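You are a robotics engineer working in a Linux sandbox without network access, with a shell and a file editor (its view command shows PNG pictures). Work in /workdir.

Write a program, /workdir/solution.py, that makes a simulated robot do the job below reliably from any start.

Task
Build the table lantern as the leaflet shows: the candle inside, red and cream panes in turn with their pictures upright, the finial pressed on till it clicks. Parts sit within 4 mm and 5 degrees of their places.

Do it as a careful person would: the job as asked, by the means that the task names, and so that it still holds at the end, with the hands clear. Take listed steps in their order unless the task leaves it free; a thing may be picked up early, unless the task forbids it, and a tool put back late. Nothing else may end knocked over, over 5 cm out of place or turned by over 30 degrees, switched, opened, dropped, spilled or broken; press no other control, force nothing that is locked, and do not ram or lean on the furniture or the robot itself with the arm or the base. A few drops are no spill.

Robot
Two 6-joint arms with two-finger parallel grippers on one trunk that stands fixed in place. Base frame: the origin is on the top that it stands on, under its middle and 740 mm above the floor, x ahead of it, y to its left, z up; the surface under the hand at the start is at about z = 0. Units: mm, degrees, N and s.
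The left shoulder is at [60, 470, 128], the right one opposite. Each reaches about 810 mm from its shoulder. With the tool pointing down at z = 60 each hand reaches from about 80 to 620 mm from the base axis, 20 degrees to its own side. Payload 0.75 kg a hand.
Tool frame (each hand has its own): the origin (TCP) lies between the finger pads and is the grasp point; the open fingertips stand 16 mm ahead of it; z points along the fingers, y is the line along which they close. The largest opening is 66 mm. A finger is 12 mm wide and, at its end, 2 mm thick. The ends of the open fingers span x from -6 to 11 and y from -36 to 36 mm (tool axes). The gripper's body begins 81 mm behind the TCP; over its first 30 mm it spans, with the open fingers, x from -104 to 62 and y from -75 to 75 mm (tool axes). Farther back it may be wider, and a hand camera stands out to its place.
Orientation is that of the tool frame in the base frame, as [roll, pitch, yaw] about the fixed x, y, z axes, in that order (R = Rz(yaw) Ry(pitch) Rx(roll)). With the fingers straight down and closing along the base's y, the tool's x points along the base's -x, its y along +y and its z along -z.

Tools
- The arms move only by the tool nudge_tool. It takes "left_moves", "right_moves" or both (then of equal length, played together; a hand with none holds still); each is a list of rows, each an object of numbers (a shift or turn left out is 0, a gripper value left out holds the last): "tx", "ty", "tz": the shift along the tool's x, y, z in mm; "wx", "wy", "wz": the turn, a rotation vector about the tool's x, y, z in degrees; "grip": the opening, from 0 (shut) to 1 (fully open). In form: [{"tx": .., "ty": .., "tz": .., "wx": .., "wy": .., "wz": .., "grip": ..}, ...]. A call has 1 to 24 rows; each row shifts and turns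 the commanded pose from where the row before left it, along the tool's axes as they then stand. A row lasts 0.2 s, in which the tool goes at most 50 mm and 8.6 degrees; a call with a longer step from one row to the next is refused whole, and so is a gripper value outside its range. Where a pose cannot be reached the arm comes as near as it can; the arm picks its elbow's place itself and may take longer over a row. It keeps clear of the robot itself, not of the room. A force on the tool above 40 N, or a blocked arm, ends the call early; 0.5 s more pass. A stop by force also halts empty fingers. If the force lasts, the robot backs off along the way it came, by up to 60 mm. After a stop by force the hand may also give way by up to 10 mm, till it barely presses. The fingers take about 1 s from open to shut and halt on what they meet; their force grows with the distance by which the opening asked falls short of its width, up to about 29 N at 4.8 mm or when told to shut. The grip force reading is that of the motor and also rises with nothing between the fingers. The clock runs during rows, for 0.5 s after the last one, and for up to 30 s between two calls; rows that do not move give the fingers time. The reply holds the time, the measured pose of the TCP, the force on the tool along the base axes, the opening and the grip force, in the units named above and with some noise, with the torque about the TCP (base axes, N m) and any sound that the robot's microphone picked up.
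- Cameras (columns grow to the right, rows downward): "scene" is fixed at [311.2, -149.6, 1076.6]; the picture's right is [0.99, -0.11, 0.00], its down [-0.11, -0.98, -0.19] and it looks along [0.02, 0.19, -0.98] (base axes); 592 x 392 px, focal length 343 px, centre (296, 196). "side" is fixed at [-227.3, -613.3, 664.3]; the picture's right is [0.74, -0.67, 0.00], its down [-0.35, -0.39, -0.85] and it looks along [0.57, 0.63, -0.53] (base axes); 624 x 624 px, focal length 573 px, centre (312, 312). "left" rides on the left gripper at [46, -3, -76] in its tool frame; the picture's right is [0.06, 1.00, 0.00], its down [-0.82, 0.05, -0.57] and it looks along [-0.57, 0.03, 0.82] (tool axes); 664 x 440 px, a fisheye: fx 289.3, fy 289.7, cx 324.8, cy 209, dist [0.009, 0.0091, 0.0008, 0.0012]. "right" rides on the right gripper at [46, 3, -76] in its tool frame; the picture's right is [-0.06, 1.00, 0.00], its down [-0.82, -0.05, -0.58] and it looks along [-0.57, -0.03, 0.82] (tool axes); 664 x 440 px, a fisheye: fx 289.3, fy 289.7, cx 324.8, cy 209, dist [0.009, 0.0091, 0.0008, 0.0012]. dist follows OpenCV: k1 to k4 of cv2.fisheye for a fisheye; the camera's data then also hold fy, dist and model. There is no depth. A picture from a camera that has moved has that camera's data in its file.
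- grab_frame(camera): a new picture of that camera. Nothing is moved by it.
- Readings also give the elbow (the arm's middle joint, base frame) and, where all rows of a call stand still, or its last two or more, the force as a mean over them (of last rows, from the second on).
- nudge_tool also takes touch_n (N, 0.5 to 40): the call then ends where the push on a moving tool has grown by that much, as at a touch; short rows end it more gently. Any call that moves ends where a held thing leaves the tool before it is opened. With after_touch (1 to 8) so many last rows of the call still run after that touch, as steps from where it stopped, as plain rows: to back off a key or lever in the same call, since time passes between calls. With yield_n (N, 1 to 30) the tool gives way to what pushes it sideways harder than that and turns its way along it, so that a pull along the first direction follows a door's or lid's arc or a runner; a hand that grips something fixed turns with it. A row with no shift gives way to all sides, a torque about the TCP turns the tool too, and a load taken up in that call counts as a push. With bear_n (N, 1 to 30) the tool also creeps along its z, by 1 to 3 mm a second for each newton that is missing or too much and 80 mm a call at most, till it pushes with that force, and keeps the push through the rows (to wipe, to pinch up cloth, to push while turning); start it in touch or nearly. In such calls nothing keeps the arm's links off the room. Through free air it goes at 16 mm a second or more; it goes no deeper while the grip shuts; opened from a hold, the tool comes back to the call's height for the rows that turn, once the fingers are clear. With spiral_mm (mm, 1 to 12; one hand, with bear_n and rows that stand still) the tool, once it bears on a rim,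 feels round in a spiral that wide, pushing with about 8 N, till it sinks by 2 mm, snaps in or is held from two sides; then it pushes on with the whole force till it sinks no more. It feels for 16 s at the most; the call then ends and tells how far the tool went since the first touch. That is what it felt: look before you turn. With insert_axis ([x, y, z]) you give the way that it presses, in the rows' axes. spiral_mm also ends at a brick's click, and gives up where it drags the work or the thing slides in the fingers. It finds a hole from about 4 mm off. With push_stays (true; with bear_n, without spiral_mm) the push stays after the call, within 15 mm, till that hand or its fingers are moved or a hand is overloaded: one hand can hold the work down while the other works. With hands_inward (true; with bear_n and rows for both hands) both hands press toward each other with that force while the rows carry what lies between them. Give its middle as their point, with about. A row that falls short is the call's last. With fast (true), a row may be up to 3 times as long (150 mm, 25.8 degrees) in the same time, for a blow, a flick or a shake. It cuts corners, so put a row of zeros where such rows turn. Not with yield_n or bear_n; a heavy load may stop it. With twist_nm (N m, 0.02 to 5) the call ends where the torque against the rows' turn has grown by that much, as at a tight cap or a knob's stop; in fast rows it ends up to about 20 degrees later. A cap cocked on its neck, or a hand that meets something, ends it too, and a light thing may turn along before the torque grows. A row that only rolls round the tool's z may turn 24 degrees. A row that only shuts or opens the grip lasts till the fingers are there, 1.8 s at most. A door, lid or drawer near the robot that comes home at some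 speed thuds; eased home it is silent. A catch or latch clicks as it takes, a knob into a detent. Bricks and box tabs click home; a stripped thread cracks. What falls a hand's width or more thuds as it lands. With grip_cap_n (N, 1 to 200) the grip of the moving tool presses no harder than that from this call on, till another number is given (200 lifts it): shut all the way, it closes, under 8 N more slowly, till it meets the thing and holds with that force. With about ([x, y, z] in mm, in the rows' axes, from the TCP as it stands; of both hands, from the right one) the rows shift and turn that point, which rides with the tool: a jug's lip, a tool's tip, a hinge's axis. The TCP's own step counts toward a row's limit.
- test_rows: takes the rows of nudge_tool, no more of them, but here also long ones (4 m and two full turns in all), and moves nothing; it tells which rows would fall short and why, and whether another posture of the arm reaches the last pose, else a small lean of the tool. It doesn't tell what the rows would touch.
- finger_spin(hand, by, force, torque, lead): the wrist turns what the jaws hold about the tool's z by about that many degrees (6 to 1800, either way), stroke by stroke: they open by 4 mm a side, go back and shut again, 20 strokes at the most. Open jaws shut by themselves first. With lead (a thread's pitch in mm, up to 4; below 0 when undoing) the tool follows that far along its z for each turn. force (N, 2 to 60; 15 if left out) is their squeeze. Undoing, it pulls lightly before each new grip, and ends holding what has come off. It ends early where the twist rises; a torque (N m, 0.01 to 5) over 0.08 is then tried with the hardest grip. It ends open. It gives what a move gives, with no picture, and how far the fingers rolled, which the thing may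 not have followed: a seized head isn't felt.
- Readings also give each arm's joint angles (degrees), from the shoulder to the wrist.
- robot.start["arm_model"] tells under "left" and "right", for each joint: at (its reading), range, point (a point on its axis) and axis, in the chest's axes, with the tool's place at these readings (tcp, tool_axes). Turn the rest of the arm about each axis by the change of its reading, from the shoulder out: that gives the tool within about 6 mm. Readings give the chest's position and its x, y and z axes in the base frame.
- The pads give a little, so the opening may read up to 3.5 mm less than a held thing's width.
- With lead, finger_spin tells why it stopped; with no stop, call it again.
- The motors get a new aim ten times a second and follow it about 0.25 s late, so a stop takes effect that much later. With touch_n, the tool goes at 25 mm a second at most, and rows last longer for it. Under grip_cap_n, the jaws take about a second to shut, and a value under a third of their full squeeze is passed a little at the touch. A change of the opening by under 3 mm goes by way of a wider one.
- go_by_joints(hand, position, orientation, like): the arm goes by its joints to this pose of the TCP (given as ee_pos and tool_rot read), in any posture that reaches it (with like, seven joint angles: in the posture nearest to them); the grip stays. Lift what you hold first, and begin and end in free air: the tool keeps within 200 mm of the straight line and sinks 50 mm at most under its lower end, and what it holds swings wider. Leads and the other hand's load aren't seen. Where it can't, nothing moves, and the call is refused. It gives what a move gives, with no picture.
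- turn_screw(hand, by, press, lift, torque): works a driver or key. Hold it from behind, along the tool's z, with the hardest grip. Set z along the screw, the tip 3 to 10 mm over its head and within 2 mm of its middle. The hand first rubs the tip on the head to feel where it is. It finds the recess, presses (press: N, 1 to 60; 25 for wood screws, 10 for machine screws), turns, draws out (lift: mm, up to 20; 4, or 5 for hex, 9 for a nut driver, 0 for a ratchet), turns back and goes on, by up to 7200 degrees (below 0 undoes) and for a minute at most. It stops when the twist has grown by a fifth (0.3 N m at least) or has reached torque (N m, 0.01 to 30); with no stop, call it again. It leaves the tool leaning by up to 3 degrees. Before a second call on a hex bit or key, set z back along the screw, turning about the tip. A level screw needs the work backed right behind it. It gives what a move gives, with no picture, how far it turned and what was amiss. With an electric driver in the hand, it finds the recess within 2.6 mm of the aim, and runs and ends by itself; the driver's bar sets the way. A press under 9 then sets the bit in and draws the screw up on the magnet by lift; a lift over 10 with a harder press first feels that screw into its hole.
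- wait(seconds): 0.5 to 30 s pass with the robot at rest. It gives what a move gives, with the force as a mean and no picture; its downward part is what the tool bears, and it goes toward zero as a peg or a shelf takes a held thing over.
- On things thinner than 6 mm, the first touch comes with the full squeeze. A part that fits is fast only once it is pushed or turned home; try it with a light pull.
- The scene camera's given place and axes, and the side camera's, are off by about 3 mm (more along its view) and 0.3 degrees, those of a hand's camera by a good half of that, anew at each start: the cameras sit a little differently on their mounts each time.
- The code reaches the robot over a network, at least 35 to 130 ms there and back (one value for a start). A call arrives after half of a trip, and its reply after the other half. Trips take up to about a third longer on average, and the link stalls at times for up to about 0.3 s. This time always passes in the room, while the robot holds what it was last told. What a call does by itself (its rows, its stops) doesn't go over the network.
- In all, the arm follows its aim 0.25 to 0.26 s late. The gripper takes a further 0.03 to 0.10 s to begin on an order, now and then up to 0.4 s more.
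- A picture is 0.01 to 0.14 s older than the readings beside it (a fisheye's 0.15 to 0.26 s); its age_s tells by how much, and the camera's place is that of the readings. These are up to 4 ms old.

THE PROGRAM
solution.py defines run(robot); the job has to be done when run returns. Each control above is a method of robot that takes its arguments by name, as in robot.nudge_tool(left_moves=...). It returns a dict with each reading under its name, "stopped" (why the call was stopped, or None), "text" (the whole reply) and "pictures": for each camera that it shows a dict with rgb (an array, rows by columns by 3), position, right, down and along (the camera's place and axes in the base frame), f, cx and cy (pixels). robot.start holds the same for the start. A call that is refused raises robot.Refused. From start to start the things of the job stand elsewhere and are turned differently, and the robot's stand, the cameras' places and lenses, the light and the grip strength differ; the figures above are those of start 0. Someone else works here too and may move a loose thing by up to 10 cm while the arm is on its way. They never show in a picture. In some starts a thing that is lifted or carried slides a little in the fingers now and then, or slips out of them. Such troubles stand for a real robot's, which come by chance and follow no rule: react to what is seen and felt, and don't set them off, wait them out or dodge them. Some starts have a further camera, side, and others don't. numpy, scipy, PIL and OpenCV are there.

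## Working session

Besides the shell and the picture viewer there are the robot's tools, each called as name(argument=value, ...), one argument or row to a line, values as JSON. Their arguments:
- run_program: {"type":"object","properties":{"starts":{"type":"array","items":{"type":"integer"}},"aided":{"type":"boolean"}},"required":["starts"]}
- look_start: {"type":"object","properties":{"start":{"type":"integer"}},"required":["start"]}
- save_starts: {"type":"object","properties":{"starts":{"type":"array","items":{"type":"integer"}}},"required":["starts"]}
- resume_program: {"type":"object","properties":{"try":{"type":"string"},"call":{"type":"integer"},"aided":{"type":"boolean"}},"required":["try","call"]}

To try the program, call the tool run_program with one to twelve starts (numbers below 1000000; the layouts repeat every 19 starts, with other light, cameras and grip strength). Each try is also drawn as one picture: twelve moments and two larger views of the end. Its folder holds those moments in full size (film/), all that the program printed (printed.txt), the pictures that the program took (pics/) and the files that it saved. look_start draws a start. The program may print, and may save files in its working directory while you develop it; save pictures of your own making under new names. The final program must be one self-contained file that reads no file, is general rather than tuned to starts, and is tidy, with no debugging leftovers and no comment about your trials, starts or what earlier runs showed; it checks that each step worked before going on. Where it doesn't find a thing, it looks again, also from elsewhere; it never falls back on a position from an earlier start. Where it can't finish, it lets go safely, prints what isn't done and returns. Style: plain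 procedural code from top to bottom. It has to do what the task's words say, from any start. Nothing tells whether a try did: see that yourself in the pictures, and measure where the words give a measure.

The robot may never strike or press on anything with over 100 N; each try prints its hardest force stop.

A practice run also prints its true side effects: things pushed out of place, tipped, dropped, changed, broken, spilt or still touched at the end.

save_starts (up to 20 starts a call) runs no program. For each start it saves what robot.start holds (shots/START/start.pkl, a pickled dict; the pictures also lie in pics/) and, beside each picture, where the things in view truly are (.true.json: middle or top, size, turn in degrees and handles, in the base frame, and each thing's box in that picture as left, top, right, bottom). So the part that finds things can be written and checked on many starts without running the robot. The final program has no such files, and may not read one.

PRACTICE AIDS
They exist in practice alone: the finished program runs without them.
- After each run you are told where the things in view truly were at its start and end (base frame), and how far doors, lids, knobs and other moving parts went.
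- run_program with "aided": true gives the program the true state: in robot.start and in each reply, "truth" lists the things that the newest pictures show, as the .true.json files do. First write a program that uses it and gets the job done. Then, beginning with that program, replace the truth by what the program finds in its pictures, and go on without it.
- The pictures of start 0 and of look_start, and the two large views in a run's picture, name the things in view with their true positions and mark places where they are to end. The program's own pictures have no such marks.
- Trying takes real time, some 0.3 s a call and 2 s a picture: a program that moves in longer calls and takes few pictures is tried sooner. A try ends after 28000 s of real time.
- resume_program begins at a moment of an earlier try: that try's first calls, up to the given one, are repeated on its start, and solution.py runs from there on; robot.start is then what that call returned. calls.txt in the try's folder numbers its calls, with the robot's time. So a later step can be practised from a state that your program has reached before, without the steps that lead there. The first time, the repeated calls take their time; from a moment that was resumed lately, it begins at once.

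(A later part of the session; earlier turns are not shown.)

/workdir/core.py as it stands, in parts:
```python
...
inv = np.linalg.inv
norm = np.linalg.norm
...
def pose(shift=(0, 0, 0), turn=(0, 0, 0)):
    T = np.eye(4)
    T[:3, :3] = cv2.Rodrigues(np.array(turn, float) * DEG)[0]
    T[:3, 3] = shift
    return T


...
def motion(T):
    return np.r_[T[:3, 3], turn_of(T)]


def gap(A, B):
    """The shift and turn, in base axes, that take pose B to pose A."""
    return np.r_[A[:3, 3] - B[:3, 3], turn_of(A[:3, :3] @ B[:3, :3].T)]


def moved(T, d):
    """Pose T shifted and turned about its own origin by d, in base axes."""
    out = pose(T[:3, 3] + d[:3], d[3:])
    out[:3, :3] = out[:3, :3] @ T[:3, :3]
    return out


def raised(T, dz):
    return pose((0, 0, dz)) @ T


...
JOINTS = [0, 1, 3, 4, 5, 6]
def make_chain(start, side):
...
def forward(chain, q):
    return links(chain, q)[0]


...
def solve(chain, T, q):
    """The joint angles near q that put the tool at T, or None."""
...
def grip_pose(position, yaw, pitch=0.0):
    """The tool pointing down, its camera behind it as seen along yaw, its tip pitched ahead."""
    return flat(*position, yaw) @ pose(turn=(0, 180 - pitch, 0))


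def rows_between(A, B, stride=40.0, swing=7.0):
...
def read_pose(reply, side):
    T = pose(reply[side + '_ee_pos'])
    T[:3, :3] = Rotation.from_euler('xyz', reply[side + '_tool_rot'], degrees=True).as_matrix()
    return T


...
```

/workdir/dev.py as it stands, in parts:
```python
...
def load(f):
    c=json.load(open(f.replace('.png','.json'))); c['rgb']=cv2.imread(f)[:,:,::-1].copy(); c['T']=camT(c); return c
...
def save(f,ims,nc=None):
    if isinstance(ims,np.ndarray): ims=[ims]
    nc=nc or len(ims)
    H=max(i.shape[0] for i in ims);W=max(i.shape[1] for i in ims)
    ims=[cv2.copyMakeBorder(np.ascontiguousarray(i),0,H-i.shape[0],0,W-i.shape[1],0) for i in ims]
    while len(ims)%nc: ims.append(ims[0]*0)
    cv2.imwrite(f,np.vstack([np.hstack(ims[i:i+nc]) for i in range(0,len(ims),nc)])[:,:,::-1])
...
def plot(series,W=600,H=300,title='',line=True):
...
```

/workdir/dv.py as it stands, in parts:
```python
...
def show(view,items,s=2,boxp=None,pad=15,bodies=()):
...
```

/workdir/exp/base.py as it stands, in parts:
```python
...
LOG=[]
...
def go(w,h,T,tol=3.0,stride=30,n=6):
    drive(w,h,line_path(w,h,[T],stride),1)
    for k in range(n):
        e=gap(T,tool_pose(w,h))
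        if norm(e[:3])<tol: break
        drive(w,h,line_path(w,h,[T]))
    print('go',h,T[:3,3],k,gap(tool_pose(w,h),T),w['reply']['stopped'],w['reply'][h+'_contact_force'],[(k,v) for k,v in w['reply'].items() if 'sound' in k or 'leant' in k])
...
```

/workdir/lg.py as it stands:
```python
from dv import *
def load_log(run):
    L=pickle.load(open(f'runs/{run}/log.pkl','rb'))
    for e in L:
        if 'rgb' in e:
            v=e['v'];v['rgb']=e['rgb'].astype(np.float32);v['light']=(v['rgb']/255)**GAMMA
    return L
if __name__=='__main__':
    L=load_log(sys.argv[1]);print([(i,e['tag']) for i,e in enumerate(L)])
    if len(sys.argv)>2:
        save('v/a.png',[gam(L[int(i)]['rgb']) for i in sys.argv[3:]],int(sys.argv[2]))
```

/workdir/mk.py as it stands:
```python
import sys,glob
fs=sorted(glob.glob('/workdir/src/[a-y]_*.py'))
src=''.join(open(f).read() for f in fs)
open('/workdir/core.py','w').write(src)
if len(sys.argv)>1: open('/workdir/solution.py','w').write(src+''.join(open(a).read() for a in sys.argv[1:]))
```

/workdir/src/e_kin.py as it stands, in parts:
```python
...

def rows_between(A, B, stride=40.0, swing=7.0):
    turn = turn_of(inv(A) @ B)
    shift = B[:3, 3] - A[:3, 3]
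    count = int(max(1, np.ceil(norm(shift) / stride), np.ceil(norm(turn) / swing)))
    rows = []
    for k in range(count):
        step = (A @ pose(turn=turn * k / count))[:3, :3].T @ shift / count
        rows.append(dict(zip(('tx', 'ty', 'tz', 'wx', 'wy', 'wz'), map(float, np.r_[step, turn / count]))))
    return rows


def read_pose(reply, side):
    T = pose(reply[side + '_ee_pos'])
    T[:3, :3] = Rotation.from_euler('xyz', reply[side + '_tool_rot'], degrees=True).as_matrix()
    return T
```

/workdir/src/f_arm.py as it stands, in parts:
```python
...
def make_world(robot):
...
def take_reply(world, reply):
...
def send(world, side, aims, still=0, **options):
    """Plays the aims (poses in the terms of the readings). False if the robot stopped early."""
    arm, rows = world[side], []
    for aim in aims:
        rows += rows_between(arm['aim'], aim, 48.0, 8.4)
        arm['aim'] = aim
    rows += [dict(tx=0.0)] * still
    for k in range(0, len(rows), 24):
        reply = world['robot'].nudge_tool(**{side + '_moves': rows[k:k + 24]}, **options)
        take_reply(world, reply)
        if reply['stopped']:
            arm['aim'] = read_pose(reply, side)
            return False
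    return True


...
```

run_program(
  starts=[1],
  aided=true,
)

```text
start 1: the program ran to its end; ended at 394 s after 260 calls; force stops 0; side effects: none; picture: runs/008_start1/film.png
truly, at the start (base frame, mm): lantern plinth middle [329.0, -9.0, 13.0], turned -79.0 degrees; battery candle middle [139.0, -270.0, 38.0], turned 69.0 degrees; lantern post middle [241.0, 372.0, 69.0], turned -90.0 degrees; red pane middle [346.0, 350.0, 62.0], turned -90.0 degrees; lantern post middle [241.0, 327.0, 69.0], turned -90.0 degrees; cream pane middle [436.0, 350.0, 62.0], turned -90.0 degrees; lantern post middle [241.0, 282.0, 69.0], turned -90.0 degrees; red pane middle [346.0, 260.0, 62.0], turned -90.0 degrees; lantern post middle [241.0, 237.0, 69.0], turned -90.0 degrees; cream pane middle [436.0, 260.0, 62.0], turned -90.0 degrees; lantern post middle [241.0, 192.0, 69.0], turned -90.0 degrees; red pane middle [346.0, 170.0, 62.0], turned -90.0 degrees; lantern post middle [241.0, 147.0, 69.0], turned -90.0 degrees; cream pane middle [436.0, 170.0, 62.0], turned -90.0 degrees; lantern roof middle [320.0, -324.0, 41.0], turned 123.0 degrees; brass finial middle [456.0, -95.0, 20.0], turned 2.0 degrees
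truly, at the end (base frame, mm): lantern plinth middle [329.0, -9.0, 13.0], turned -79.0 degrees; battery candle middle [139.0, -270.0, 38.0], turned 69.0 degrees; lantern post middle [241.0, 372.0, 69.0], turned -90.0 degrees; red pane middle [346.0, 350.0, 62.0], turned -90.0 degrees; lantern post middle [241.0, 327.0, 69.0], turned -90.0 degrees; cream pane middle [436.0, 350.0, 62.0], turned -90.0 degrees; lantern post middle [241.0, 282.0, 69.0], turned -90.0 degrees; red pane middle [346.0, 260.0, 62.0], turned -90.0 degrees; lantern post middle [241.0, 237.0, 69.0], turned -90.0 degrees; cream pane middle [436.0, 260.0, 62.0], turned -90.0 degrees; lantern post middle [241.0, 192.0, 69.0], turned -90.0 degrees; red pane middle [346.0, 170.0, 62.0], turned -90.0 degrees; lantern post middle [241.0, 147.0, 69.0], turned -90.0 degrees; cream pane middle [436.0, 170.0, 62.0], turned -90.0 degrees; lantern roof middle [320.0, -324.0, 41.0], turned 123.0 degrees; brass finial middle [456.0, -95.0, 20.0], turned 2.0 degrees
44 -11.7   -0.3   -3.7 ]
 [ -1.91   0.6   -0.82   2.45   0.53  -2.3  -11.5   -0.5   -3.7 ]
 [ -1.99   0.39  -0.49   2.51   0.24  -2.52 -11.7   -1.1   -3.6 ]
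 [ -2.     0.23  -0.28   2.34   0.02  -2.41 -12.2   -1.6   -3.6 ]
 [ -1.93   0.63  -0.91   2.48   0.64  -2.2  -11.57  -0.52  -4.03]
 [ -1.99   0.42  -0.61   2.23   0.25  -2.14 -12.72  -1.16  -3.83]
 [ -2.11   0.38  -0.56   2.75   0.51  -2.74 -11.47  -1.61  -4.26]
 [ -2.     0.43  -0.68   2.46   0.54  -2.44 -11.71  -1.38  -4.29]
 [ -1.87   0.41  -0.57   2.34   0.2   -2.42 -11.56  -0.56  -3.81]
 [ -2.05   0.34  -0.37   2.67   0.12  -2.47 -11.73  -1.14  -3.55]
 [ -1.98   0.54  -0.88   2.37   0.72  -2.34 -11.93  -1.22  -4.44]
 [ -2.04   0.42  -0.62   2.49   0.47  -2.5  -12.03  -1.49  -4.  ]]
sd [0.07 0.1  0.18 0.14 0.22 0.15 0.34 0.44 0.29]
slow
[[ -2.02   0.51  -0.74   2.49   0.68  -2.41 -11.7   -1.5   -4.  ]
 [ -2.02   0.35  -0.66   2.3    0.53  -2.44 -12.3   -1.8   -4.6 ]
 [ -2.05   0.44  -0.56   2.48   0.5   -2.57 -11.9   -1.8   -3.5 ]
 [ -2.09   0.55  -0.5    2.79   0.27  -2.72 -11.7   -0.8   -2.8 ]
 [ -2.02   0.24  -0.09   2.3   -0.15  -2.55 -12.5   -1.83  -2.51]
 [ -2.09   0.41  -0.4    2.55   0.24  -2.53 -12.18  -1.61  -2.99]
 [ -2.02   0.57  -0.49   2.39   0.37  -2.64 -12.07  -1.54  -2.07]
 [ -2.     0.57  -0.42   2.31   0.29  -2.53 -12.28  -1.7   -1.59]
 [ -2.13   0.08   0.41   2.38  -0.5   -2.91 -12.69  -2.86  -1.12]
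 [ -2.02   0.34   0.06   2.19  -0.31  -2.62 -12.84  -2.01  -0.86]
 [ -2.21   0.63  -0.22   2.59   0.    -3.03 -13.1   -1.62  -0.45]
 [ -2.2    0.14   0.27   2.34  -0.33  -2.77 -13.26  -3.21  -1.28]]
sd [0.07 0.17 0.35 0.16 0.37 0.18 0.49 0.6  1.25]
slower
[[ -2.25   0.19   0.29   2.53  -0.04  -3.13 -12.5   -3.8   -0.9 ]
 [ -2.19   0.07   0.35   2.34   0.11  -2.82 -12.2   -4.7   -1.3 ]
 [ -2.25  -0.22   0.3    2.03  -0.09  -2.43 -13.8   -4.9   -3.5 ]
 [ -2.35  -0.25   0.55   2.25   0.29  -2.63 -12.7   -6.8   -2.4 ]
 [ -2.38  -0.26   0.33   2.03   0.7   -2.38 -13.21  -7.63  -3.41]
 [ -2.43  -0.44   0.53   2.21   0.86  -2.55 -12.32  -8.85  -3.8 ]
 [ -2.41  -0.72   0.81   1.99   0.67  -2.27 -12.51  -9.74  -4.25]
 [ -2.44  -0.91   0.96   2.03   0.81  -2.4  -12.03 -10.98  -4.8 ]
 [ -2.49  -1.04   0.88   1.83   1.11  -2.16 -12.49 -12.13  -5.94]
 [ -2.56  -1.42   1.37   1.85   0.87  -2.03 -12.34 -13.55  -6.23]
 [ -2.73  -1.88   1.75   1.9    0.62  -2.02 -12.95 -14.92  -7.82]
 [ -2.62  -1.76   1.59   1.92   1.13  -2.23 -11.55 -15.48  -7.62]]
sd [0.15 0.66 0.5  0.2  0.4  0.31 0.55 3.86 2.16]
```

```bash
cd /workdir; cat runs/008_start1/printed.txt | cut -c1-200; cat > t2.py <<'E'
from dv import *
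L=pickle.load(open('runs/008_start1/log.pkl','rb'))
ims=[]
for e in L:
    if e[0]=='ramp':
        r=e[1]
        for j in range(6): ims.append(plot([(r[:,j]-r[0,j],r[:,6+j]-r[0,j])],W=330,H=260,title='j%d'%j))
save('v/a.png',ims,4)
E
python3 t2.py
```

```text
go right [ 300. -350.  230.] 0 [-0.4 -2.2  0.8 -0.6 -0.5 -0. ] None [5.9, 2.5, 1.2] []
go left [300. -30. 190.] 0 [-2.5   0.4  -1.    0.23 -0.19 -0.2 ] None [-4.1, 10.2, -3.0] []
up [ 0.    0.1  -2.08  0.02  1.98 -0.06] q [65.27 26.14 62.76 -2.09 71.35  5.3 ]
quick
[[-0.28 -1.65  0.64  0.27 -0.47  0.1   2.3   0.9   0.2 ]
 [-0.18 -1.61  0.83  0.15 -0.79  0.15  2.6   1.6   1.4 ]
 [-0.27 -1.61  0.4   0.21 -0.48  0.22  1.9   1.6  -0.9 ]
 [-0.18 -1.54  0.89  0.27 -0.74  0.12  3.1   1.5   2.6 ]
 [-0.28 -1.55  1.24  0.36 -1.08 -0.05  2.49  1.24  4.27]
 [-0.25 -1.59  0.9   0.32 -0.66  0.12  2.75  0.92  2.25]
 [-0.18 -1.72  1.04  0.19 -0.94  0.06  2.83  1.41  1.5 ]
 [-0.27 -1.53  0.4   0.51 -0.44  0.16  2.74  1.94 -0.07]
 [-0.31 -1.54  0.75  0.57 -0.66  0.07  2.82  1.53  1.76]
 [-0.3  -1.64  0.97  0.33 -0.83  0.17  2.26  1.04  1.97]
 [-0.29 -1.84  0.99  0.3  -0.9   0.12  2.28  0.99  0.1 ]
 [-0.35 -1.56  0.45  0.46 -0.41 -0.15  2.03  1.29  0.01]]
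sd [0.05 0.09 0.26 0.12 0.21 0.1  0.34 0.31 1.39]
slow
[[-0.36 -1.7   1.06  0.43 -0.87 -0.1   2.1   0.7   2.  ]
 [-0.31 -1.73  0.66  0.38 -0.52  0.03  2.3   0.9  -0.5 ]
 [-0.45 -1.58  0.6   0.47 -0.53 -0.22  1.2   0.8   0.6 ]
 [-0.33 -1.48  0.12  0.5   0.15 -0.23  2.6   0.8  -0.7 ]
 [-0.37 -1.62  0.57  0.32 -0.45  0.1   1.54  0.72  0.08]
 [-0.38 -1.5  -0.03  0.32  0.1  -0.14  1.36  0.9  -1.97]
 [-0.49 -1.63  0.46  0.62 -0.25 -0.32  1.56  0.34 -0.48]
 [-0.59 -1.31 -0.13  0.8   0.21 -0.49  0.9   0.83 -0.51]
 [-0.51 -1.5   0.35  0.44 -0.11 -0.15  0.79  0.01  0.27]
 [-0.6  -1.15  0.18  0.56 -0.03 -0.47  0.09  0.42  2.6 ]
 [-0.65 -1.27 -0.21  0.83  0.3  -0.54  0.47  0.62 -0.61]
 [-0.64 -1.43 -0.23  0.61  0.39 -0.45  0.02 -0.02 -2.18]]
sd [0.12 0.17 0.38 0.16 0.37 0.2  0.8  0.31 1.33]
slower
[[-0.66 -1.48 -0.13  0.67  0.17 -0.52 -0.1   0.3  -2.2 ]
 [-0.81 -1.34 -0.17  0.84  0.16 -0.71 -1.    0.2  -1.2 ]
 [-1.06 -1.19 -0.3   1.33  0.18 -1.01 -1.9   0.3  -0.4 ]
 [-1.08 -1.14 -0.8   1.29  0.43 -0.95 -2.6   0.9  -2.8 ]
 [-1.3  -1.29 -0.4   1.45  0.08 -0.94 -3.84 -0.04 -2.06]
 [-1.31 -1.23 -0.04  1.5  -0.4  -1.14 -3.95  0.43  0.31]
 [-1.4  -1.15 -0.47  1.4  -0.33 -1.05 -5.54  1.07 -1.71]
 [-1.55 -1.24 -0.71  1.74 -0.03 -1.24 -5.71  0.68 -3.66]
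 [-1.6  -0.97 -0.58  1.78 -0.23 -1.42 -6.24  0.98 -0.5 ]
 [-1.74 -1.24 -0.53  1.98 -0.4  -1.52 -6.93  0.72 -2.9 ]
 [-1.91 -1.26 -0.84  2.2  -0.4  -1.58 -8.1   1.3  -4.97]
 [-2.01 -1.17 -0.61  2.28 -0.53 -1.78 -8.57  0.78 -2.76]]
sd [0.4  0.12 0.25 0.47 0.3  0.35 2.64 0.38 1.43]
go left [230.  60. 190.] 5 [-2.9  -0.5  -0.4   0.14  0.01 -0.03] None [-4.3, 7.6, -2.5] []
up [-0.   -0.18 -1.67 -0.12  1.74  0.62] q [ 59.5   11.47  84.8   19.17  77.66 -73.7 ]
quick
[[ -1.86   0.44  -0.6    2.34   0.14  -2.44 -11.7   -0.3   -3.7 ]
 [ -1.91   0.6   -0.82   2.45   0.53  -2.3  -11.5   -0.5   -3.7 ]
 [ -1.99   0.39  -0.49   2.51   0.24  -2.52 -11.7   -1.1   -3.6 ]
 [ -2.     0.23  -0.28   2.34   0.02  -2.41 -12.2   -1.6   -3.6 ]
 [ -1.93   0.63  -0.91   2.48   0.64  -2.2  -11.57  -0.52  -4.03]
 [ -1.99   0.42  -0.61   2.23   0.25  -2.14 -12.72  -1.16  -3.83]
 [ -2.11   0.38  -0.56   2.75   0.51  -2.74 -11.47  -1.61  -4.26]
 [ -2.     0.43  -0.68   2.46   0.54  -2.44 -11.71  -1.38  -4.29]
 [ -1.87   0.41  -0.57   2.34   0.2   -2.42 -11.56  -0.56  -3.81]
 [ -2.05   0.34  -0.37   2.67   0.12  -2.47 -11.73  -1.14  -3.55]
 [ -1.98   0.54  -0.88   2.37   0.72  -2.34 -11.93  -1.22  -4.44]
 [ -2.04   0.42  -0.62   2.49   0.47  -2.5  -12.03  -1.49  -4.  ]]
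sd [0.07 0.1  0.18 0.14 0.22 0.15 0.34 0.44 0.29]
slow
[[ -2.02   0.51  -0.74   2.49   0.68  -2.41 -11.7   -1.5   -4.  ]
 [ -2.02   0.35  -0.66   2.3    0.53  -2.44 -12.3   -1.8   -4.6 ]
 [ -2.05   0.44  -0.56   2.48   0.5   -2.57 -11.9   -1.8   -3.5 ]
 [ -2.09   0.55  -0.5    2.79   0.27  -2.72 -11.7   -0.8   -2.8 ]
 [ -2.02   0.24  -0.09   2.3   -0.15  -2.55 -12.5   -1.83  -2.51]
 [ -2.09   0.41  -0.4    2.55   0.24  -2.53 -12.18  -1.61  -2.99]
 [ -2.02   0.57  -0.49   2.39   0.37  -2.64 -12.07  -1.54  -2.07]
 [ -2.     0.57  -0.42   2.31   0.29  -2.53 -12.28  -1.7   -1.59]
 [ -2.13   0.08   0.41   2.38  -0.5   -2.91 -12.69  -2.86  -1.12]
 [ -2.02   0.34   0.06   2.19  -0.31  -2.62 -12.84  -2.01  -0.86]
 [ -2.21   0.63  -0.22   2.59   0.    -3.03 -13.1   -1.62  -0.45]
 [ -2.2    0.14   0.27   2.34  -0.33  -2.77 -13.26  -3.21  -1.28]]
sd [0.07 0.17 0.35 0.16 0.37 0.18 0.49 0.6  1.25]
slower
[[ -2.25   0.19   0.29   2.53  -0.04  -3.13 -12.5   -3.8   -0.9 ]
 [ -2.19   0.07   0.35   2.34   0.11  -2.82 -12.2   -4.7   -1.3 ]
 [ -2.25  -0.22   0.3    2.03  -0.09  -2.43 -13.8   -4.9   -3.5 ]
 [ -2.35  -0.25   0.55   2.25   0.29  -2.63 -12.7   -6.8   -2.4 ]
 [ -2.38  -0.26   0.33   2.03   0.7   -2.38 -13.21  -7.63  -3.41]
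 [ -2.43  -0.44   0.53   2.21   0.86  -2.55 -12.32  -8.85  -3.8 ]
 [ -2.41  -0.72   0.81   1.99   0.67  -2.27 -12.51  -9.74  -4.25]
 [ -2.44  -0.91   0.96   2.03   0.81  -2.4  -12.03 -10.98  -4.8 ]
 [ -2.49  -1.04   0.88   1.83   1.11  -2.16 -12.49 -12.13  -5.94]
 [ -2.56  -1.42   1.37   1.85   0.87  -2.03 -12.34 -13.55  -6.23]
 [ -2.73  -1.88   1.75   1.9    0.62  -2.02 -12.95 -14.92  -7.82]
 [ -2.62  -1.76   1.59   1.92   1.13  -2.23 -11.55 -15.48  -7.62]]
sd [0.15 0.66 0.5  0.2  0.4  0.31 0.55 3.86 2.16]
```

View /workdir/v/a.png

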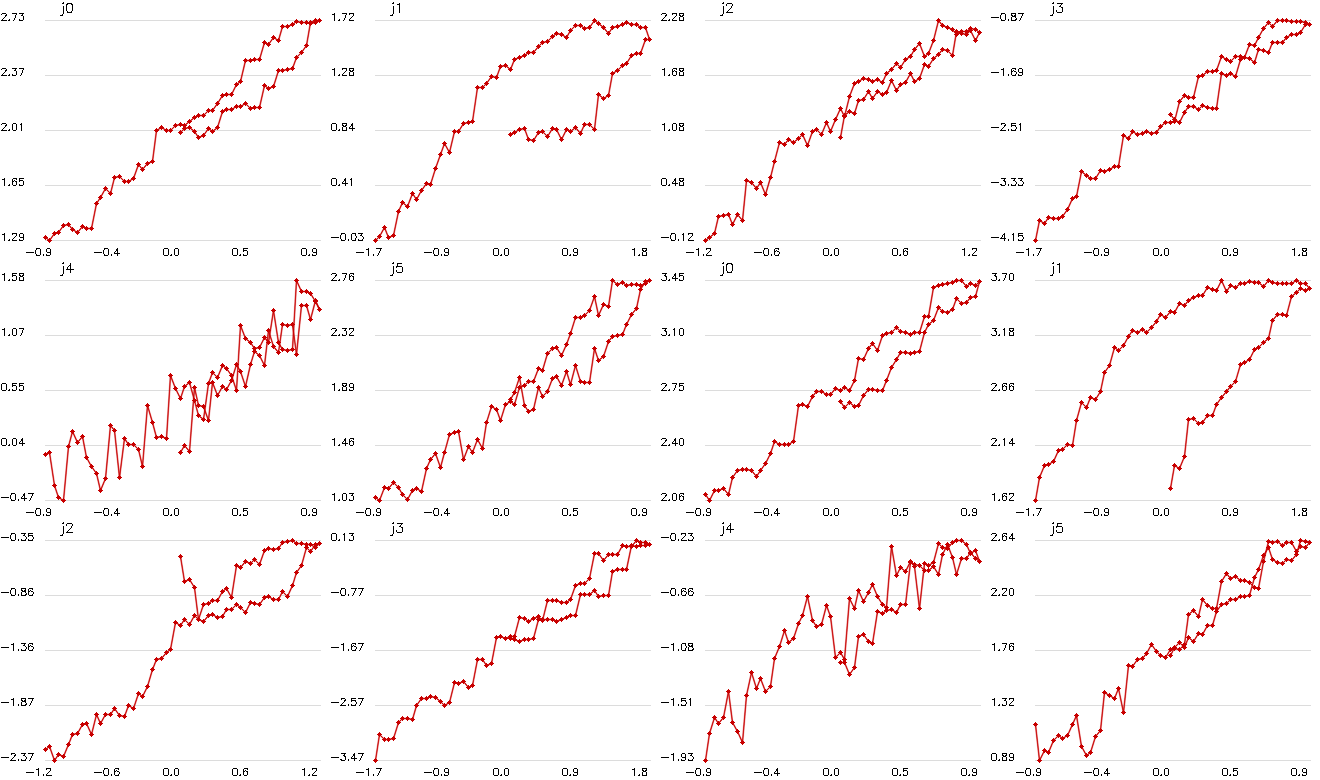

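```bash
cd /workdir; sed -n '3,8p;16,18p;45,48p' runs/008_start1/calls.txt | cut -c1-900; ls runs/008_start1
```

```text
3 6.8 s nudge_tool
4 8.5 s nudge_tool
5 10.1 s nudge_tool
6 11.7 s nudge_tool
7 13.3 s nudge_tool
8 14.9 s nudge_tool
16 30.3 s nudge_tool
17 33.1 s nudge_tool
18 36.0 s nudge_tool
45 127.3 s nudge_tool
46 128.1 s nudge_tool
47 128.9 s nudge_tool
48 129.7 s nudge_tool
calls.txt
film
film.png
log.pkl
pics
printed.txt
solution.py
```

```bash
cd /workdir; cat > t3.py <<'E'
from dv import *
L=pickle.load(open('runs/008_start1/log.pkl','rb'))
st=pickle.load(open('shots/1/start.pkl','rb'));ch=make_chain(st,'left')
band=np.array([.4,1.5,.9,1.4,.6,.4])
def calls(T,E):
    q0=E[0][1]; up=solve(ch,raised(T,10),q0)-solve(ch,T,q0);back=up+np.sign(up)*(band+.15)
    out=[];prev=None
    for style,aim,q in E:
        n=dict(quick=2,slow=8,slower=20)[style]
        edge=aim+back-np.sign(up)*band*.9
        aims=[forward(ch,a) for a in [aim+back,aim+back]+[edge+(aim-edge)*t for t in np.linspace(0,1,n+1)]]
        rows=[]
        if prev is not None:
            for a in aims: rows+=rows_between(prev,a,48,8.4);prev=a
        prev=aims[-1]
        out.append((np.array([list(r.values()) for r in rows]),aim,q))
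    return out
for T,E in ((grip_pose((300,-30,190),-60,20),L[:36]),(grip_pose((230,60,190),-130,20),L[37:73])):
    C=calls(T,E)
    print(C[-1][0][[0,2,5,6]].round(4).tolist())
    for dt,dr in ((9,9),(1,1),(1,2),(2,2),(2,1),(1,9),(9,1),(9,2),(1,3)):
        A=forward(ch,C[0][1]);res=[]
        for rows,aim,q in C:
            for r in rows: A=A@pose(r[:3].round(dt),r[3:].round(dr))
            res.append(gap(forward(ch,q),A))
        print(dt,dr,np.std(res,0),np.array(res)[-1]-np.mean(res[:12],0))
E
python3 t3.py
```

```text
[[-2.1295, -7.2885, 0.9711, 1.3671, 1.3827, 0.4221], [-1.1928, 7.7624, -8.7695, -1.2358, -1.1844, -0.3565], [0.1486, 0.1345, 0.3922, -0.0156, -0.0147, -0.0131], [0.1495, 0.1344, 0.392, -0.0156, -0.0147, -0.013]]
9 9 [3.46 0.48 1.94 0.4  0.32 0.1 ] [-11.08  -0.53  -4.01   1.16  -0.95   0.04]
1 1 [0.59 0.36 1.4  1.09 3.17 2.39] [ 1.63 -0.94  1.37 -2.57 -9.46  6.93]
1 2 [0.37 0.3  1.48 0.14 0.12 0.12] [ 0.43 -0.    2.22 -0.27 -0.14  0.24]
2 2 [3.31 0.46 1.95 0.14 0.12 0.12] [-10.57  -0.27  -4.11  -0.27  -0.14   0.24]
2 1 [3.09 0.46 1.94 1.09 3.17 2.39] [-9.79 -0.11 -3.81 -2.57 -9.46  6.93]
1 9 [0.39 0.32 1.48 0.4  0.32 0.1 ] [ 0.56  0.19  2.22  1.16 -0.95  0.04]
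9 1 [3.27 0.47 1.93 1.09 3.17 2.39] [-10.4   -0.46  -3.75  -2.57  -9.46   6.93]
9 2 [3.48 0.48 1.95 0.14 0.12 0.12] [-11.16  -0.67  -4.09  -0.27  -0.14   0.24]
1 3 [0.38 0.32 1.48 0.42 0.31 0.1 ] [ 0.55  0.21  2.22  1.26 -0.9   0.05]
[[-1.2467, 3.8175, -28.8193, -2.6843, 0.8181, 0.2405], [-1.6414, -2.2323, 14.6935, 1.8878, -0.631, -0.2199], [0.1251, -0.0333, 0.6604, 0.0211, -0.0079, 0.0063], [0.1258, -0.0342, 0.6602, 0.0211, -0.0078, 0.0062]]
9 9 [0.57 4.42 1.69 0.34 0.17 0.26] [  0.26 -14.42  -3.72  -0.94   0.07  -0.49]
1 1 [0.41 0.58 0.45 1.96 1.09 0.9 ] [ 0.31 -0.77  0.28 -4.2   2.51 -2.05]
1 2 [0.41 0.45 0.5  0.15 0.16 0.14] [ 0.67  0.01 -0.84  0.06 -0.06  0.21]
2 2 [0.55 4.35 1.62 0.15 0.16 0.14] [  0.42 -14.24  -3.36   0.06  -0.06   0.21]
2 1 [0.54 4.53 1.59 1.96 1.09 0.9 ] [  0.12 -14.62  -3.24  -4.2    2.51  -2.05]
1 9 [0.41 0.45 0.48 0.34 0.17 0.26] [ 0.57 -0.1  -0.67 -0.94  0.07 -0.49]
9 1 [0.56 4.57 1.67 1.96 1.09 0.9 ] [ -0.01 -14.73  -3.64  -4.2    2.51  -2.05]
9 2 [0.56 4.4  1.69 0.15 0.16 0.14] [  0.29 -14.38  -3.75   0.06  -0.06   0.21]
1 3 [0.41 0.45 0.48 0.34 0.16 0.26] [ 0.58 -0.1  -0.67 -0.94  0.04 -0.49]
```

```bash
cd /workdir; python3 - <<'E'
s=open('src/e_kin.py').read()
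a=s.index("def rows_between");b=s.index("def read_pose")
s=s[:a]+'''def rows_between(A, B):
    """Rows from pose A to pose B, rounded as the robot rounds them, and the pose at which they end."""
    whole, start, rows = gap(B, A), A, []
    count = int(max(1, np.ceil(norm(whole[:3]) / 48), np.ceil(norm(whole[3:]) / 8.4)))
    for k in range(count):
        step = motion(inv(A) @ moved(start, whole * (k + 1) / count))
        step = np.r_[step[:3].round(1), step[3:].round(2)]
        rows.append(dict(zip(('tx', 'ty', 'tz', 'wx', 'wy', 'wz'), map(float, step))))
        A = A @ pose(step[:3], step[3:])
    return rows, A


'''+s[b:]
open('src/e_kin.py','w').write(s)
s=open('src/f_arm.py').read()
s=s.replace('''        rows += rows_between(arm['aim'], aim, 48.0, 8.4)
        arm['aim'] = aim
''','''        more, arm['aim'] = rows_between(arm['aim'], aim)
        rows += more
''')
open('src/f_arm.py','w').write(s)
E
cat > exp/e4.py <<'E'
def run2(robot):
    w=make_world(robot);h='left';arm=w[h];ch=arm['chain']
    go(w,'right',grip_pose((300,-350,230),0),20)
    rnd=np.random.default_rng(0)
    def log(tag): LOG.append((tag,arm['aim'].copy(),{k:v for k,v in w['reply'].items() if k.startswith('left')}))
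    for T in (grip_pose((290,-20,140),-60,20),grip_pose((260,40,140),-130,20)):
        go(w,h,raised(T,60),3);go(w,h,T,3)
        for k in range(8): take_reply(w,robot.wait(seconds=0.5));log('rest')
        q0=arm['q'].copy();up=solve(ch,raised(T,10),q0)-solve(ch,T,q0);print('up',up,'q',q0)
        band=np.array([.4,1.5,.9,1.4,.6,.4])
        for style,n in (('quick',1),('slow',6)):
            back=up+np.sign(up)*(band+0.15)
            for k in range(10):
                d=np.zeros(6) if k<5 else rnd.normal(0,1,6)*0.12
                aim=q0+d-np.sign(up)*band/2+np.array([0,-.8,0,0,0,0])
                edge=aim+back-np.sign(up)*band*0.9
                aims=[aim+back,aim+back]+[edge+(aim-edge)*t for t in np.linspace(0,1,n+1)]
                send(w,h,[forward(ch,a) for a in aims],0);log(style)
                take_reply(w,robot.wait(seconds=0.5));log(style+'2')
        aim=arm['q']+np.array([0,-.8,0,0,0,0])
        for k in list(range(24))+list(range(24,-24,-1)):
            a=aim+k*np.array([.03,.06,.05,.06,.04,.03]);send(w,h,[forward(ch,a)],0);log('ramp')
E
python3 mk.py exp/base.py exp/e4.py
```

```text
(no output)
```

run_program(
  starts=[1],
  aided=true,
)

```text
start 1: the program ran to its end; ended at 270 s after 245 calls; force stops 0; side effects: none; picture: runs/009_start1/film.png
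truly, at the start (base frame, mm): lantern plinth middle [329.0, -9.0, 13.0], turned -79.0 degrees; battery candle middle [139.0, -270.0, 38.0], turned 69.0 degrees; lantern post middle [241.0, 372.0, 69.0], turned -90.0 degrees; red pane middle [346.0, 350.0, 62.0], turned -90.0 degrees; lantern post middle [241.0, 327.0, 69.0], turned -90.0 degrees; cream pane middle [436.0, 350.0, 62.0], turned -90.0 degrees; lantern post middle [241.0, 282.0, 69.0], turned -90.0 degrees; red pane middle [346.0, 260.0, 62.0], turned -90.0 degrees; lantern post middle [241.0, 237.0, 69.0], turned -90.0 degrees; cream pane middle [436.0, 260.0, 62.0], turned -90.0 degrees; lantern post middle [241.0, 192.0, 69.0], turned -90.0 degrees; red pane middle [346.0, 170.0, 62.0], turned -90.0 degrees; lantern post middle [241.0, 147.0, 69.0], turned -90.0 degrees; cream pane middle [436.0, 170.0, 62.0], turned -90.0 degrees; lantern roof middle [320.0, -324.0, 41.0], turned 123.0 degrees; brass finial middle [456.0, -95.0, 20.0], turned 2.0 degrees
truly, at the end (base frame, mm): lantern plinth middle [329.0, -9.0, 13.0], turned -79.0 degrees; battery candle middle [139.0, -270.0, 38.0], turned 69.0 degrees; lantern post middle [241.0, 372.0, 69.0], turned -90.0 degrees; red pane middle [346.0, 350.0, 62.0], turned -90.0 degrees; lantern post middle [241.0, 327.0, 69.0], turned -90.0 degrees; cream pane middle [436.0, 350.0, 62.0], turned -90.0 degrees; lantern post middle [241.0, 282.0, 69.0], turned -90.0 degrees; red pane middle [346.0, 260.0, 62.0], turned -90.0 degrees; lantern post middle [241.0, 237.0, 69.0], turned -90.0 degrees; cream pane middle [436.0, 260.0, 62.0], turned -90.0 degrees; lantern post middle [241.0, 192.0, 69.0], turned -90.0 degrees; red pane middle [346.0, 170.0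, 62.0], turned -90.0 degrees; lantern post middle [241.0, 147.0, 69.0], turned -90.0 degrees; cream pane middle [436.0, 170.0, 62.0], turned -90.0 degrees; lantern roof middle [320.0, -324.0, 41.0], turned 123.0 degrees; brass finial middle [456.0, -95.0, 20.0], turned 2.0 degrees
go right [ 300. -350.  230.] 0 [-0.1 -1.7  0.6 -0.6 -0.6 -0. ] None [6.9, 3.1, 2.0] []
go left [290. -20. 200.] 0 [-2.2  -0.3  -0.5   0.18 -0.11 -0.03] None [-3.7, 9.8, -3.1] []
go left [290. -20. 140.] 0 [ 0.3   0.3  -0.6   0.26  0.15  0.2 ] None [0.5, -1.5, 3.6] []
up [ 0.   -0.31 -1.43  0.04  1.74 -0.07] q [65.43 24.54 75.28 -2.13 60.94  6.3 ]
go left [260.  40. 200.] 0 [-1.   -0.5   1.4   0.02 -0.14 -0.27] None [-5.3, 7.4, -3.3] []
go left [260.  40. 140.] 0 [ 0.9   0.2   1.1  -0.06 -0.07  0.13] None [0.9, -1.6, 3.5] []
up [-0.   -0.39 -1.36 -0.17  1.64  0.62] q [ 57.01  19.61  82.71  20.02  72.79 -78.03]
```

```bash
cd /workdir; cat > t2.py <<'E'
from dv import *
L=pickle.load(open('runs/009_start1/log.pkl','rb'))
st=pickle.load(open('shots/1/start.pkl','rb'));ch=make_chain(st,'left')
ims=[]
for E in (L[:len(L)//2],L[len(L)//2:]):
    R={}
    for tag,aim,r in E:
        T=read_pose(r,'left');a=np.array(r['left_joint angles'])[JOINTS]
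        R.setdefault(tag,[]).append(np.r_[solve(ch,aim,a),solve(ch,T,a),a,gap(T,aim),r['left_ee_pos'],r['left_tool_rot']])
    R={k:np.array(v) for k,v in R.items()}
    print(R['rest'][:,12:18],R['rest'][:,24:])
    for k in ('quick','slow'):
        print(k);print(np.c_[R[k+'2'][:,:6]-R[k+'2'][:,6:12],R[k+'2'][:,18:24],R[k+'2'][:,18:21]-R[k][:,18:21]])
    r=R['ramp']
    for j in range(6): ims.append(plot([(r[:,j]-r[0,j],r[:,6+j]-r[0,j]),(r[:,j]-r[0,j],r[:,12+j]-r[0,j])],W=330,H=260,title='j%d'%j))
save('v/a.png',ims,4)
E
python3 t2.py
```

```text
[[65.5 24.5 75.1 -2.2 61.   6.4]
 [65.5 24.5 75.1 -2.2 61.   6.4]
 [65.5 24.5 75.1 -2.2 61.   6.4]
 [65.5 24.5 75.2 -2.2 61.   6.4]
 [65.5 24.5 75.2 -2.2 61.   6.4]
 [65.5 24.5 75.2 -2.2 61.   6.4]
 [65.5 24.5 75.2 -2.2 61.   6.4]
 [65.5 24.6 75.3 -2.2 61.   6.4]] [[ 290.3  -19.4  138.7  180.    19.6  120.2]
 [ 290.3  -19.3  138.3  180.    19.6  120.2]
 [ 290.2  -19.3  137.8 -180.    19.5  120.2]
 [ 290.2  -19.2  137.5 -180.    19.5  120.2]
 [ 290.3  -19.2  137.4 -180.    19.5  120.2]
 [ 290.2  -19.1  137.1  180.    19.4  120.2]
 [ 290.2  -19.1  136.9  180.    19.4  120.2]
 [ 290.4  -18.8  136.6  180.    19.4  120.2]]
quick
[[-0.21  0.18  0.36  0.39 -0.35 -0.15 -0.55 -0.68  3.61 -0.04 -0.39 -0.13  0.    0.1  -0.5 ]
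 [-0.11  0.14  0.23  0.15 -0.25 -0.03 -0.46 -0.35  2.45 -0.05 -0.18 -0.09  0.1   0.   -0.6 ]
 [-0.23  0.22  0.24  0.52 -0.17 -0.23 -0.29 -0.63  3.43 -0.09 -0.52 -0.09  0.1  -0.3  -0.5 ]
 [-0.11  0.08  0.67  0.13 -0.63 -0.01 -0.19 -0.9   4.27 -0.05 -0.17 -0.09  0.    0.2  -0.5 ]
 [-0.27  0.09  0.65  0.57 -0.76 -0.18 -0.56 -0.54  4.11  0.23 -0.46 -0.16 -0.2   0.3  -0.6 ]
 [-0.2   0.    0.76  0.56 -0.79 -0.08  0.19 -0.61  4.01  0.24 -0.48 -0.18  0.1   0.   -0.7 ]
 [-0.08  0.28  0.07  0.38 -0.11  0.04  0.34  0.23  3.05 -0.06 -0.45 -0.17  0.2   0.   -0.5 ]
 [-0.08  0.28  0.11  0.13 -0.21  0.09 -0.42  0.12  3.1  -0.09 -0.21 -0.18 -0.1   0.   -0.6 ]
 [-0.12  0.19  0.18  0.58 -0.16 -0.18  0.7   0.04  2.9   0.01 -0.56 -0.04  0.6   0.4  -1.1 ]
 [-0.13 -0.07  0.3   0.34 -0.37 -0.09 -0.09 -0.1   0.87  0.26 -0.22 -0.08  0.    0.6  -1.4 ]]
slow
[[-0.18  0.13  0.35  0.25 -0.37 -0.05 -0.7  -0.6   2.99 -0.   -0.25 -0.15  0.    0.1  -0.4 ]
 [-0.21 -0.15  0.79  0.46 -0.76 -0.17 -0.13 -1.06  2.8   0.26 -0.32 -0.09  0.1   0.2  -0.4 ]
 [-0.15 -0.09  0.58  0.32 -0.58 -0.06 -0.13 -0.67  2.13  0.21 -0.23 -0.12  0.1   0.1  -0.4 ]
 [-0.14  0.09  0.29  0.28 -0.27 -0.13 -0.24 -0.48  2.37 -0.   -0.26 -0.05  0.4   0.2  -1.1 ]
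 [-0.04  0.1   0.14  0.09 -0.12  0.15 -0.02 -0.22  1.7  -0.05 -0.18 -0.19 -0.3   0.2  -0.5 ]
 [-0.12  0.06  0.22  0.45 -0.21 -0.1   0.32 -0.16  1.79  0.1  -0.4  -0.1   0.    0.1  -0.3 ]
 [-0.19  0.26  0.19  0.44 -0.22 -0.1  -0.37 -0.28  3.46 -0.05 -0.46 -0.16  0.    0.2  -0.4 ]
 [-0.16 -0.03  0.55  0.41 -0.45 -0.23  0.19 -0.9   2.79  0.06 -0.34  0.01  0.    0.1  -0.4 ]
 [-0.18  0.21  0.14  0.33  0.04 -0.01 -0.33 -0.95  2.97 -0.23 -0.45 -0.23  0.    0.1  -0.4 ]
 [-0.11  0.15  0.29  0.32 -0.16 -0.02  0.25 -0.62  3.06 -0.12 -0.4  -0.14  1.    0.5  -0.4 ]]
[[ 57.   19.5  82.5  20.   72.9 -78. ]
 [ 57.   19.5  82.6  20.   72.9 -78. ]
 [ 57.   19.5  82.6  20.   72.9 -78. ]
 [ 57.   19.5  82.6  20.   72.8 -78. ]
 [ 57.   19.6  82.7  20.   72.8 -78. ]
 [ 57.   19.6  82.7  20.   72.8 -78. ]
 [ 57.   19.6  82.7  20.   72.8 -78. ]
 [ 57.   19.6  82.7  20.   72.8 -78. ]] [[ 260.9   40.3  140.8  180.    20.    50.1]
 [ 261.1   40.5  140.5  180.    20.    50.1]
 [ 261.1   40.5  140.2 -179.9   20.    50.1]
 [ 260.7   40.4  139.7 -179.9   20.    50.1]
 [ 260.7   40.5  139.5 -179.9   20.    50.2]
 [ 260.6   40.5  139.3 -179.8   20.    50.2]
 [ 260.5   40.6  139.1 -179.8   20.    50.2]
 [ 260.5   40.6  138.9 -179.8   20.    50.2]]
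quick
[[-0.01  0.2   0.41  0.8  -0.14 -0.21  2.57  0.4   2.94  0.06 -0.85 -0.03 -0.5  -0.3  -1.4 ]
 [ 0.23  0.12  0.49  0.56 -0.28 -0.2   3.66  0.84  2.99  0.04 -0.58  0.2  -0.1  -0.1  -0.5 ]
 [ 0.06  0.18  0.43  0.81 -0.09 -0.33  3.31  0.45  2.91  0.06 -0.86  0.17 -0.5  -0.2  -0.2 ]
 [ 0.1   0.26  0.26  0.69 -0.02 -0.14  2.96  0.8   2.73 -0.02 -0.79  0.07 -0.3   0.   -0.4 ]
 [ 0.23  0.07  0.57  0.55 -0.36 -0.01  3.65  0.75  2.98  0.03 -0.59  0.    0.1   0.1  -0.4 ]
 [ 0.15  0.07  0.67  0.66 -0.54 -0.22  3.19  0.8   3.3   0.19 -0.57  0.04 -0.2  -0.1  -0.4 ]
 [ 0.01  0.31  0.29  1.02 -0.05 -0.36  3.2   1.05  2.96  0.15 -1.04  0.11 -0.2   0.   -0.9 ]
 [ 0.11  0.17  0.52  0.93 -0.29 -0.26  3.77  1.05  3.14  0.19 -0.91  0.06 -0.1   0.1  -0.7 ]
 [ 0.02  0.29  0.34  0.89 -0.06 -0.39  3.02  0.73  3.2   0.08 -0.93  0.17 -0.2   0.1  -0.5 ]
 [-0.19  0.3   0.29  1.09  0.11 -0.59  2.18  0.08  2.85  0.13 -1.12  0.16 -0.2  -0.1  -0.5 ]]
slow
[[-0.03  0.14  0.59  1.11 -0.34 -0.55  3.18  0.76  3.07  0.35 -0.97  0.13 -0.1   0.   -0.4 ]
 [ 0.08  0.3   0.39  0.94 -0.11 -0.38  3.64  0.95  3.52  0.08 -0.99  0.2  -0.1   0.1  -0.3 ]
 [ 0.06  0.44  0.03  0.83  0.16 -0.39  2.92  1.29  2.93  0.   -0.93  0.31 -0.1   0.1  -0.3 ]
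 [ 0.09  0.15  0.47  0.66 -0.32 -0.17  2.75  0.72  2.98  0.11 -0.65  0.   -0.1   0.   -0.3 ]
 [-0.04  0.24  0.52  1.04 -0.24 -0.55  2.96  0.59  3.59  0.21 -0.98  0.17 -0.3   0.   -0.4 ]
 [ 0.11  0.23  0.42  0.7  -0.03 -0.28  3.5   0.27  3.36 -0.09 -0.83  0.21 -0.1   0.1  -0.3 ]
 [ 0.06  0.25  0.2   0.84  0.24 -0.23  3.47  0.44  2.26 -0.06 -1.01  0.17 -0.1   0.   -1.  ]
 [ 0.09  0.33  0.28  0.71  0.01 -0.34  3.14  0.65  3.41 -0.07 -0.83  0.26 -0.1   0.1  -0.3 ]
 [ 0.1   0.1   0.65  1.13 -0.42 -0.45  4.15  1.27  3.    0.39 -0.97  0.14 -0.1   0.1  -0.3 ]
 [ 0.02  0.12  0.72  1.06 -0.47 -0.6   3.53  0.71  3.63  0.33 -0.91  0.2  -0.2   0.1  -0.3 ]]
```

View /workdir/v/a.png

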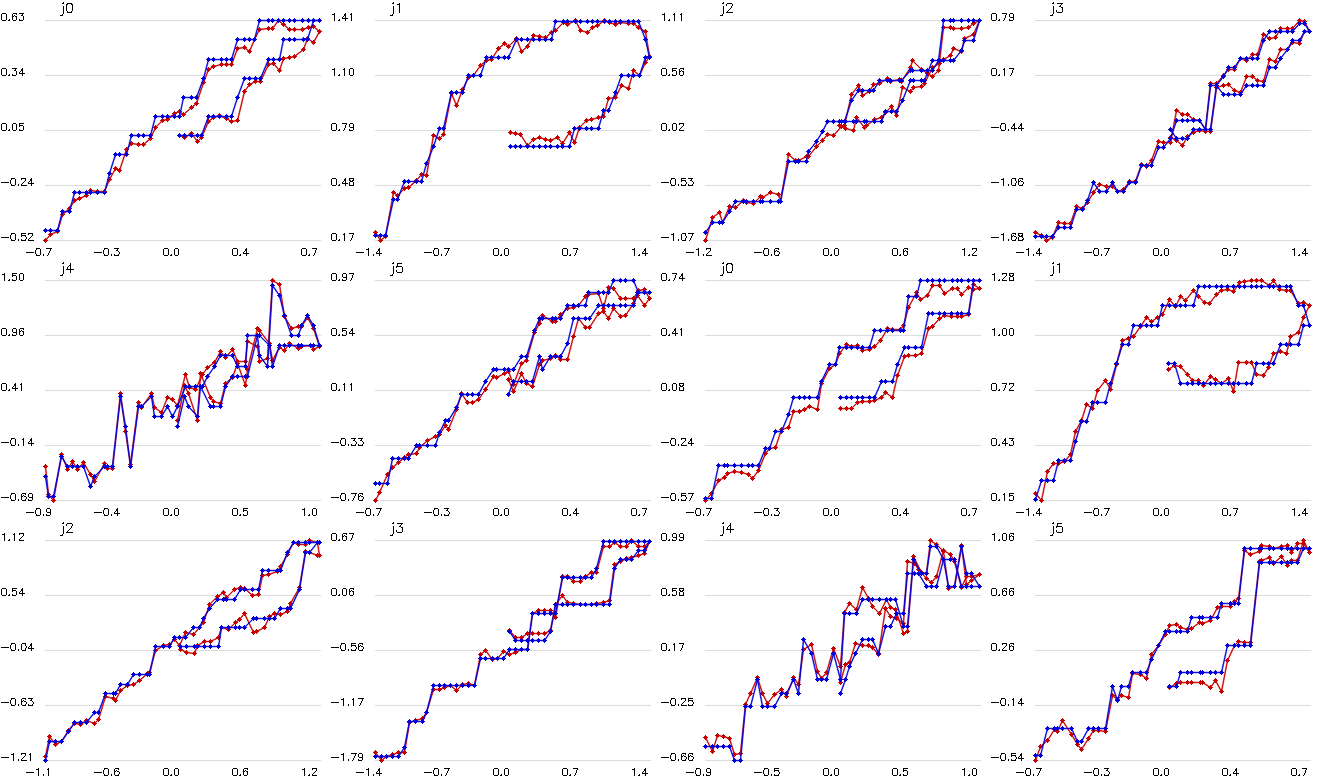

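```bash
cd /workdir; python3 mk.py; python3 lg.py 005_start14; python3 lg.py 007_start0; cat > t1.py <<'E'
from lg import *
L=load_log('005_start14');M=load_log('007_start0')
ims=[]
for e in (L[6],L[10],L[14]):
    v=e['v'];ims.append(show(v,[(pane_outline,e['out']['pane']['T'])],s=3))
for e in (M[8],M[12],M[22]):
    v=e['v'];ims.append(show(v,[(post_outline,e['out']['post']['T'])],s=3,pad=40))
save('v/a.png',ims,3)
E
python3 t1.py
```

```text
[(0, 'cal'), (1, 'cal'), (2, 'cal'), (3, 'cal'), (4, 'cal'), (5, 'cal'), (6, 'over'), (7, 'at'), (8, 'gripped'), (9, 'held'), (10, 'held'), (11, 'held'), (12, 'obs'), (13, 'slot'), (14, 'slot'), (15, 'slot'), (16, 'in'), (17, 'after')]
[(0, 'cal'), (1, 'cal'), (2, 'cal'), (3, 'cal'), (4, 'cal'), (5, 'above'), (6, 'in'), (7, 'moved'), (8, 'over'), (9, 'at'), (10, 'gripped'), (11, 'held'), (12, 'held'), (13, 'hole'), (14, 'hole'), (15, 'in'), (16, 'after'), (17, 'over'), (18, 'at'), (19, 'gripped'), (20, 'held'), (21, 'held'), (22, 'hole'), (23, 'hole'), (24, 'in'), (25, 'after')]
```

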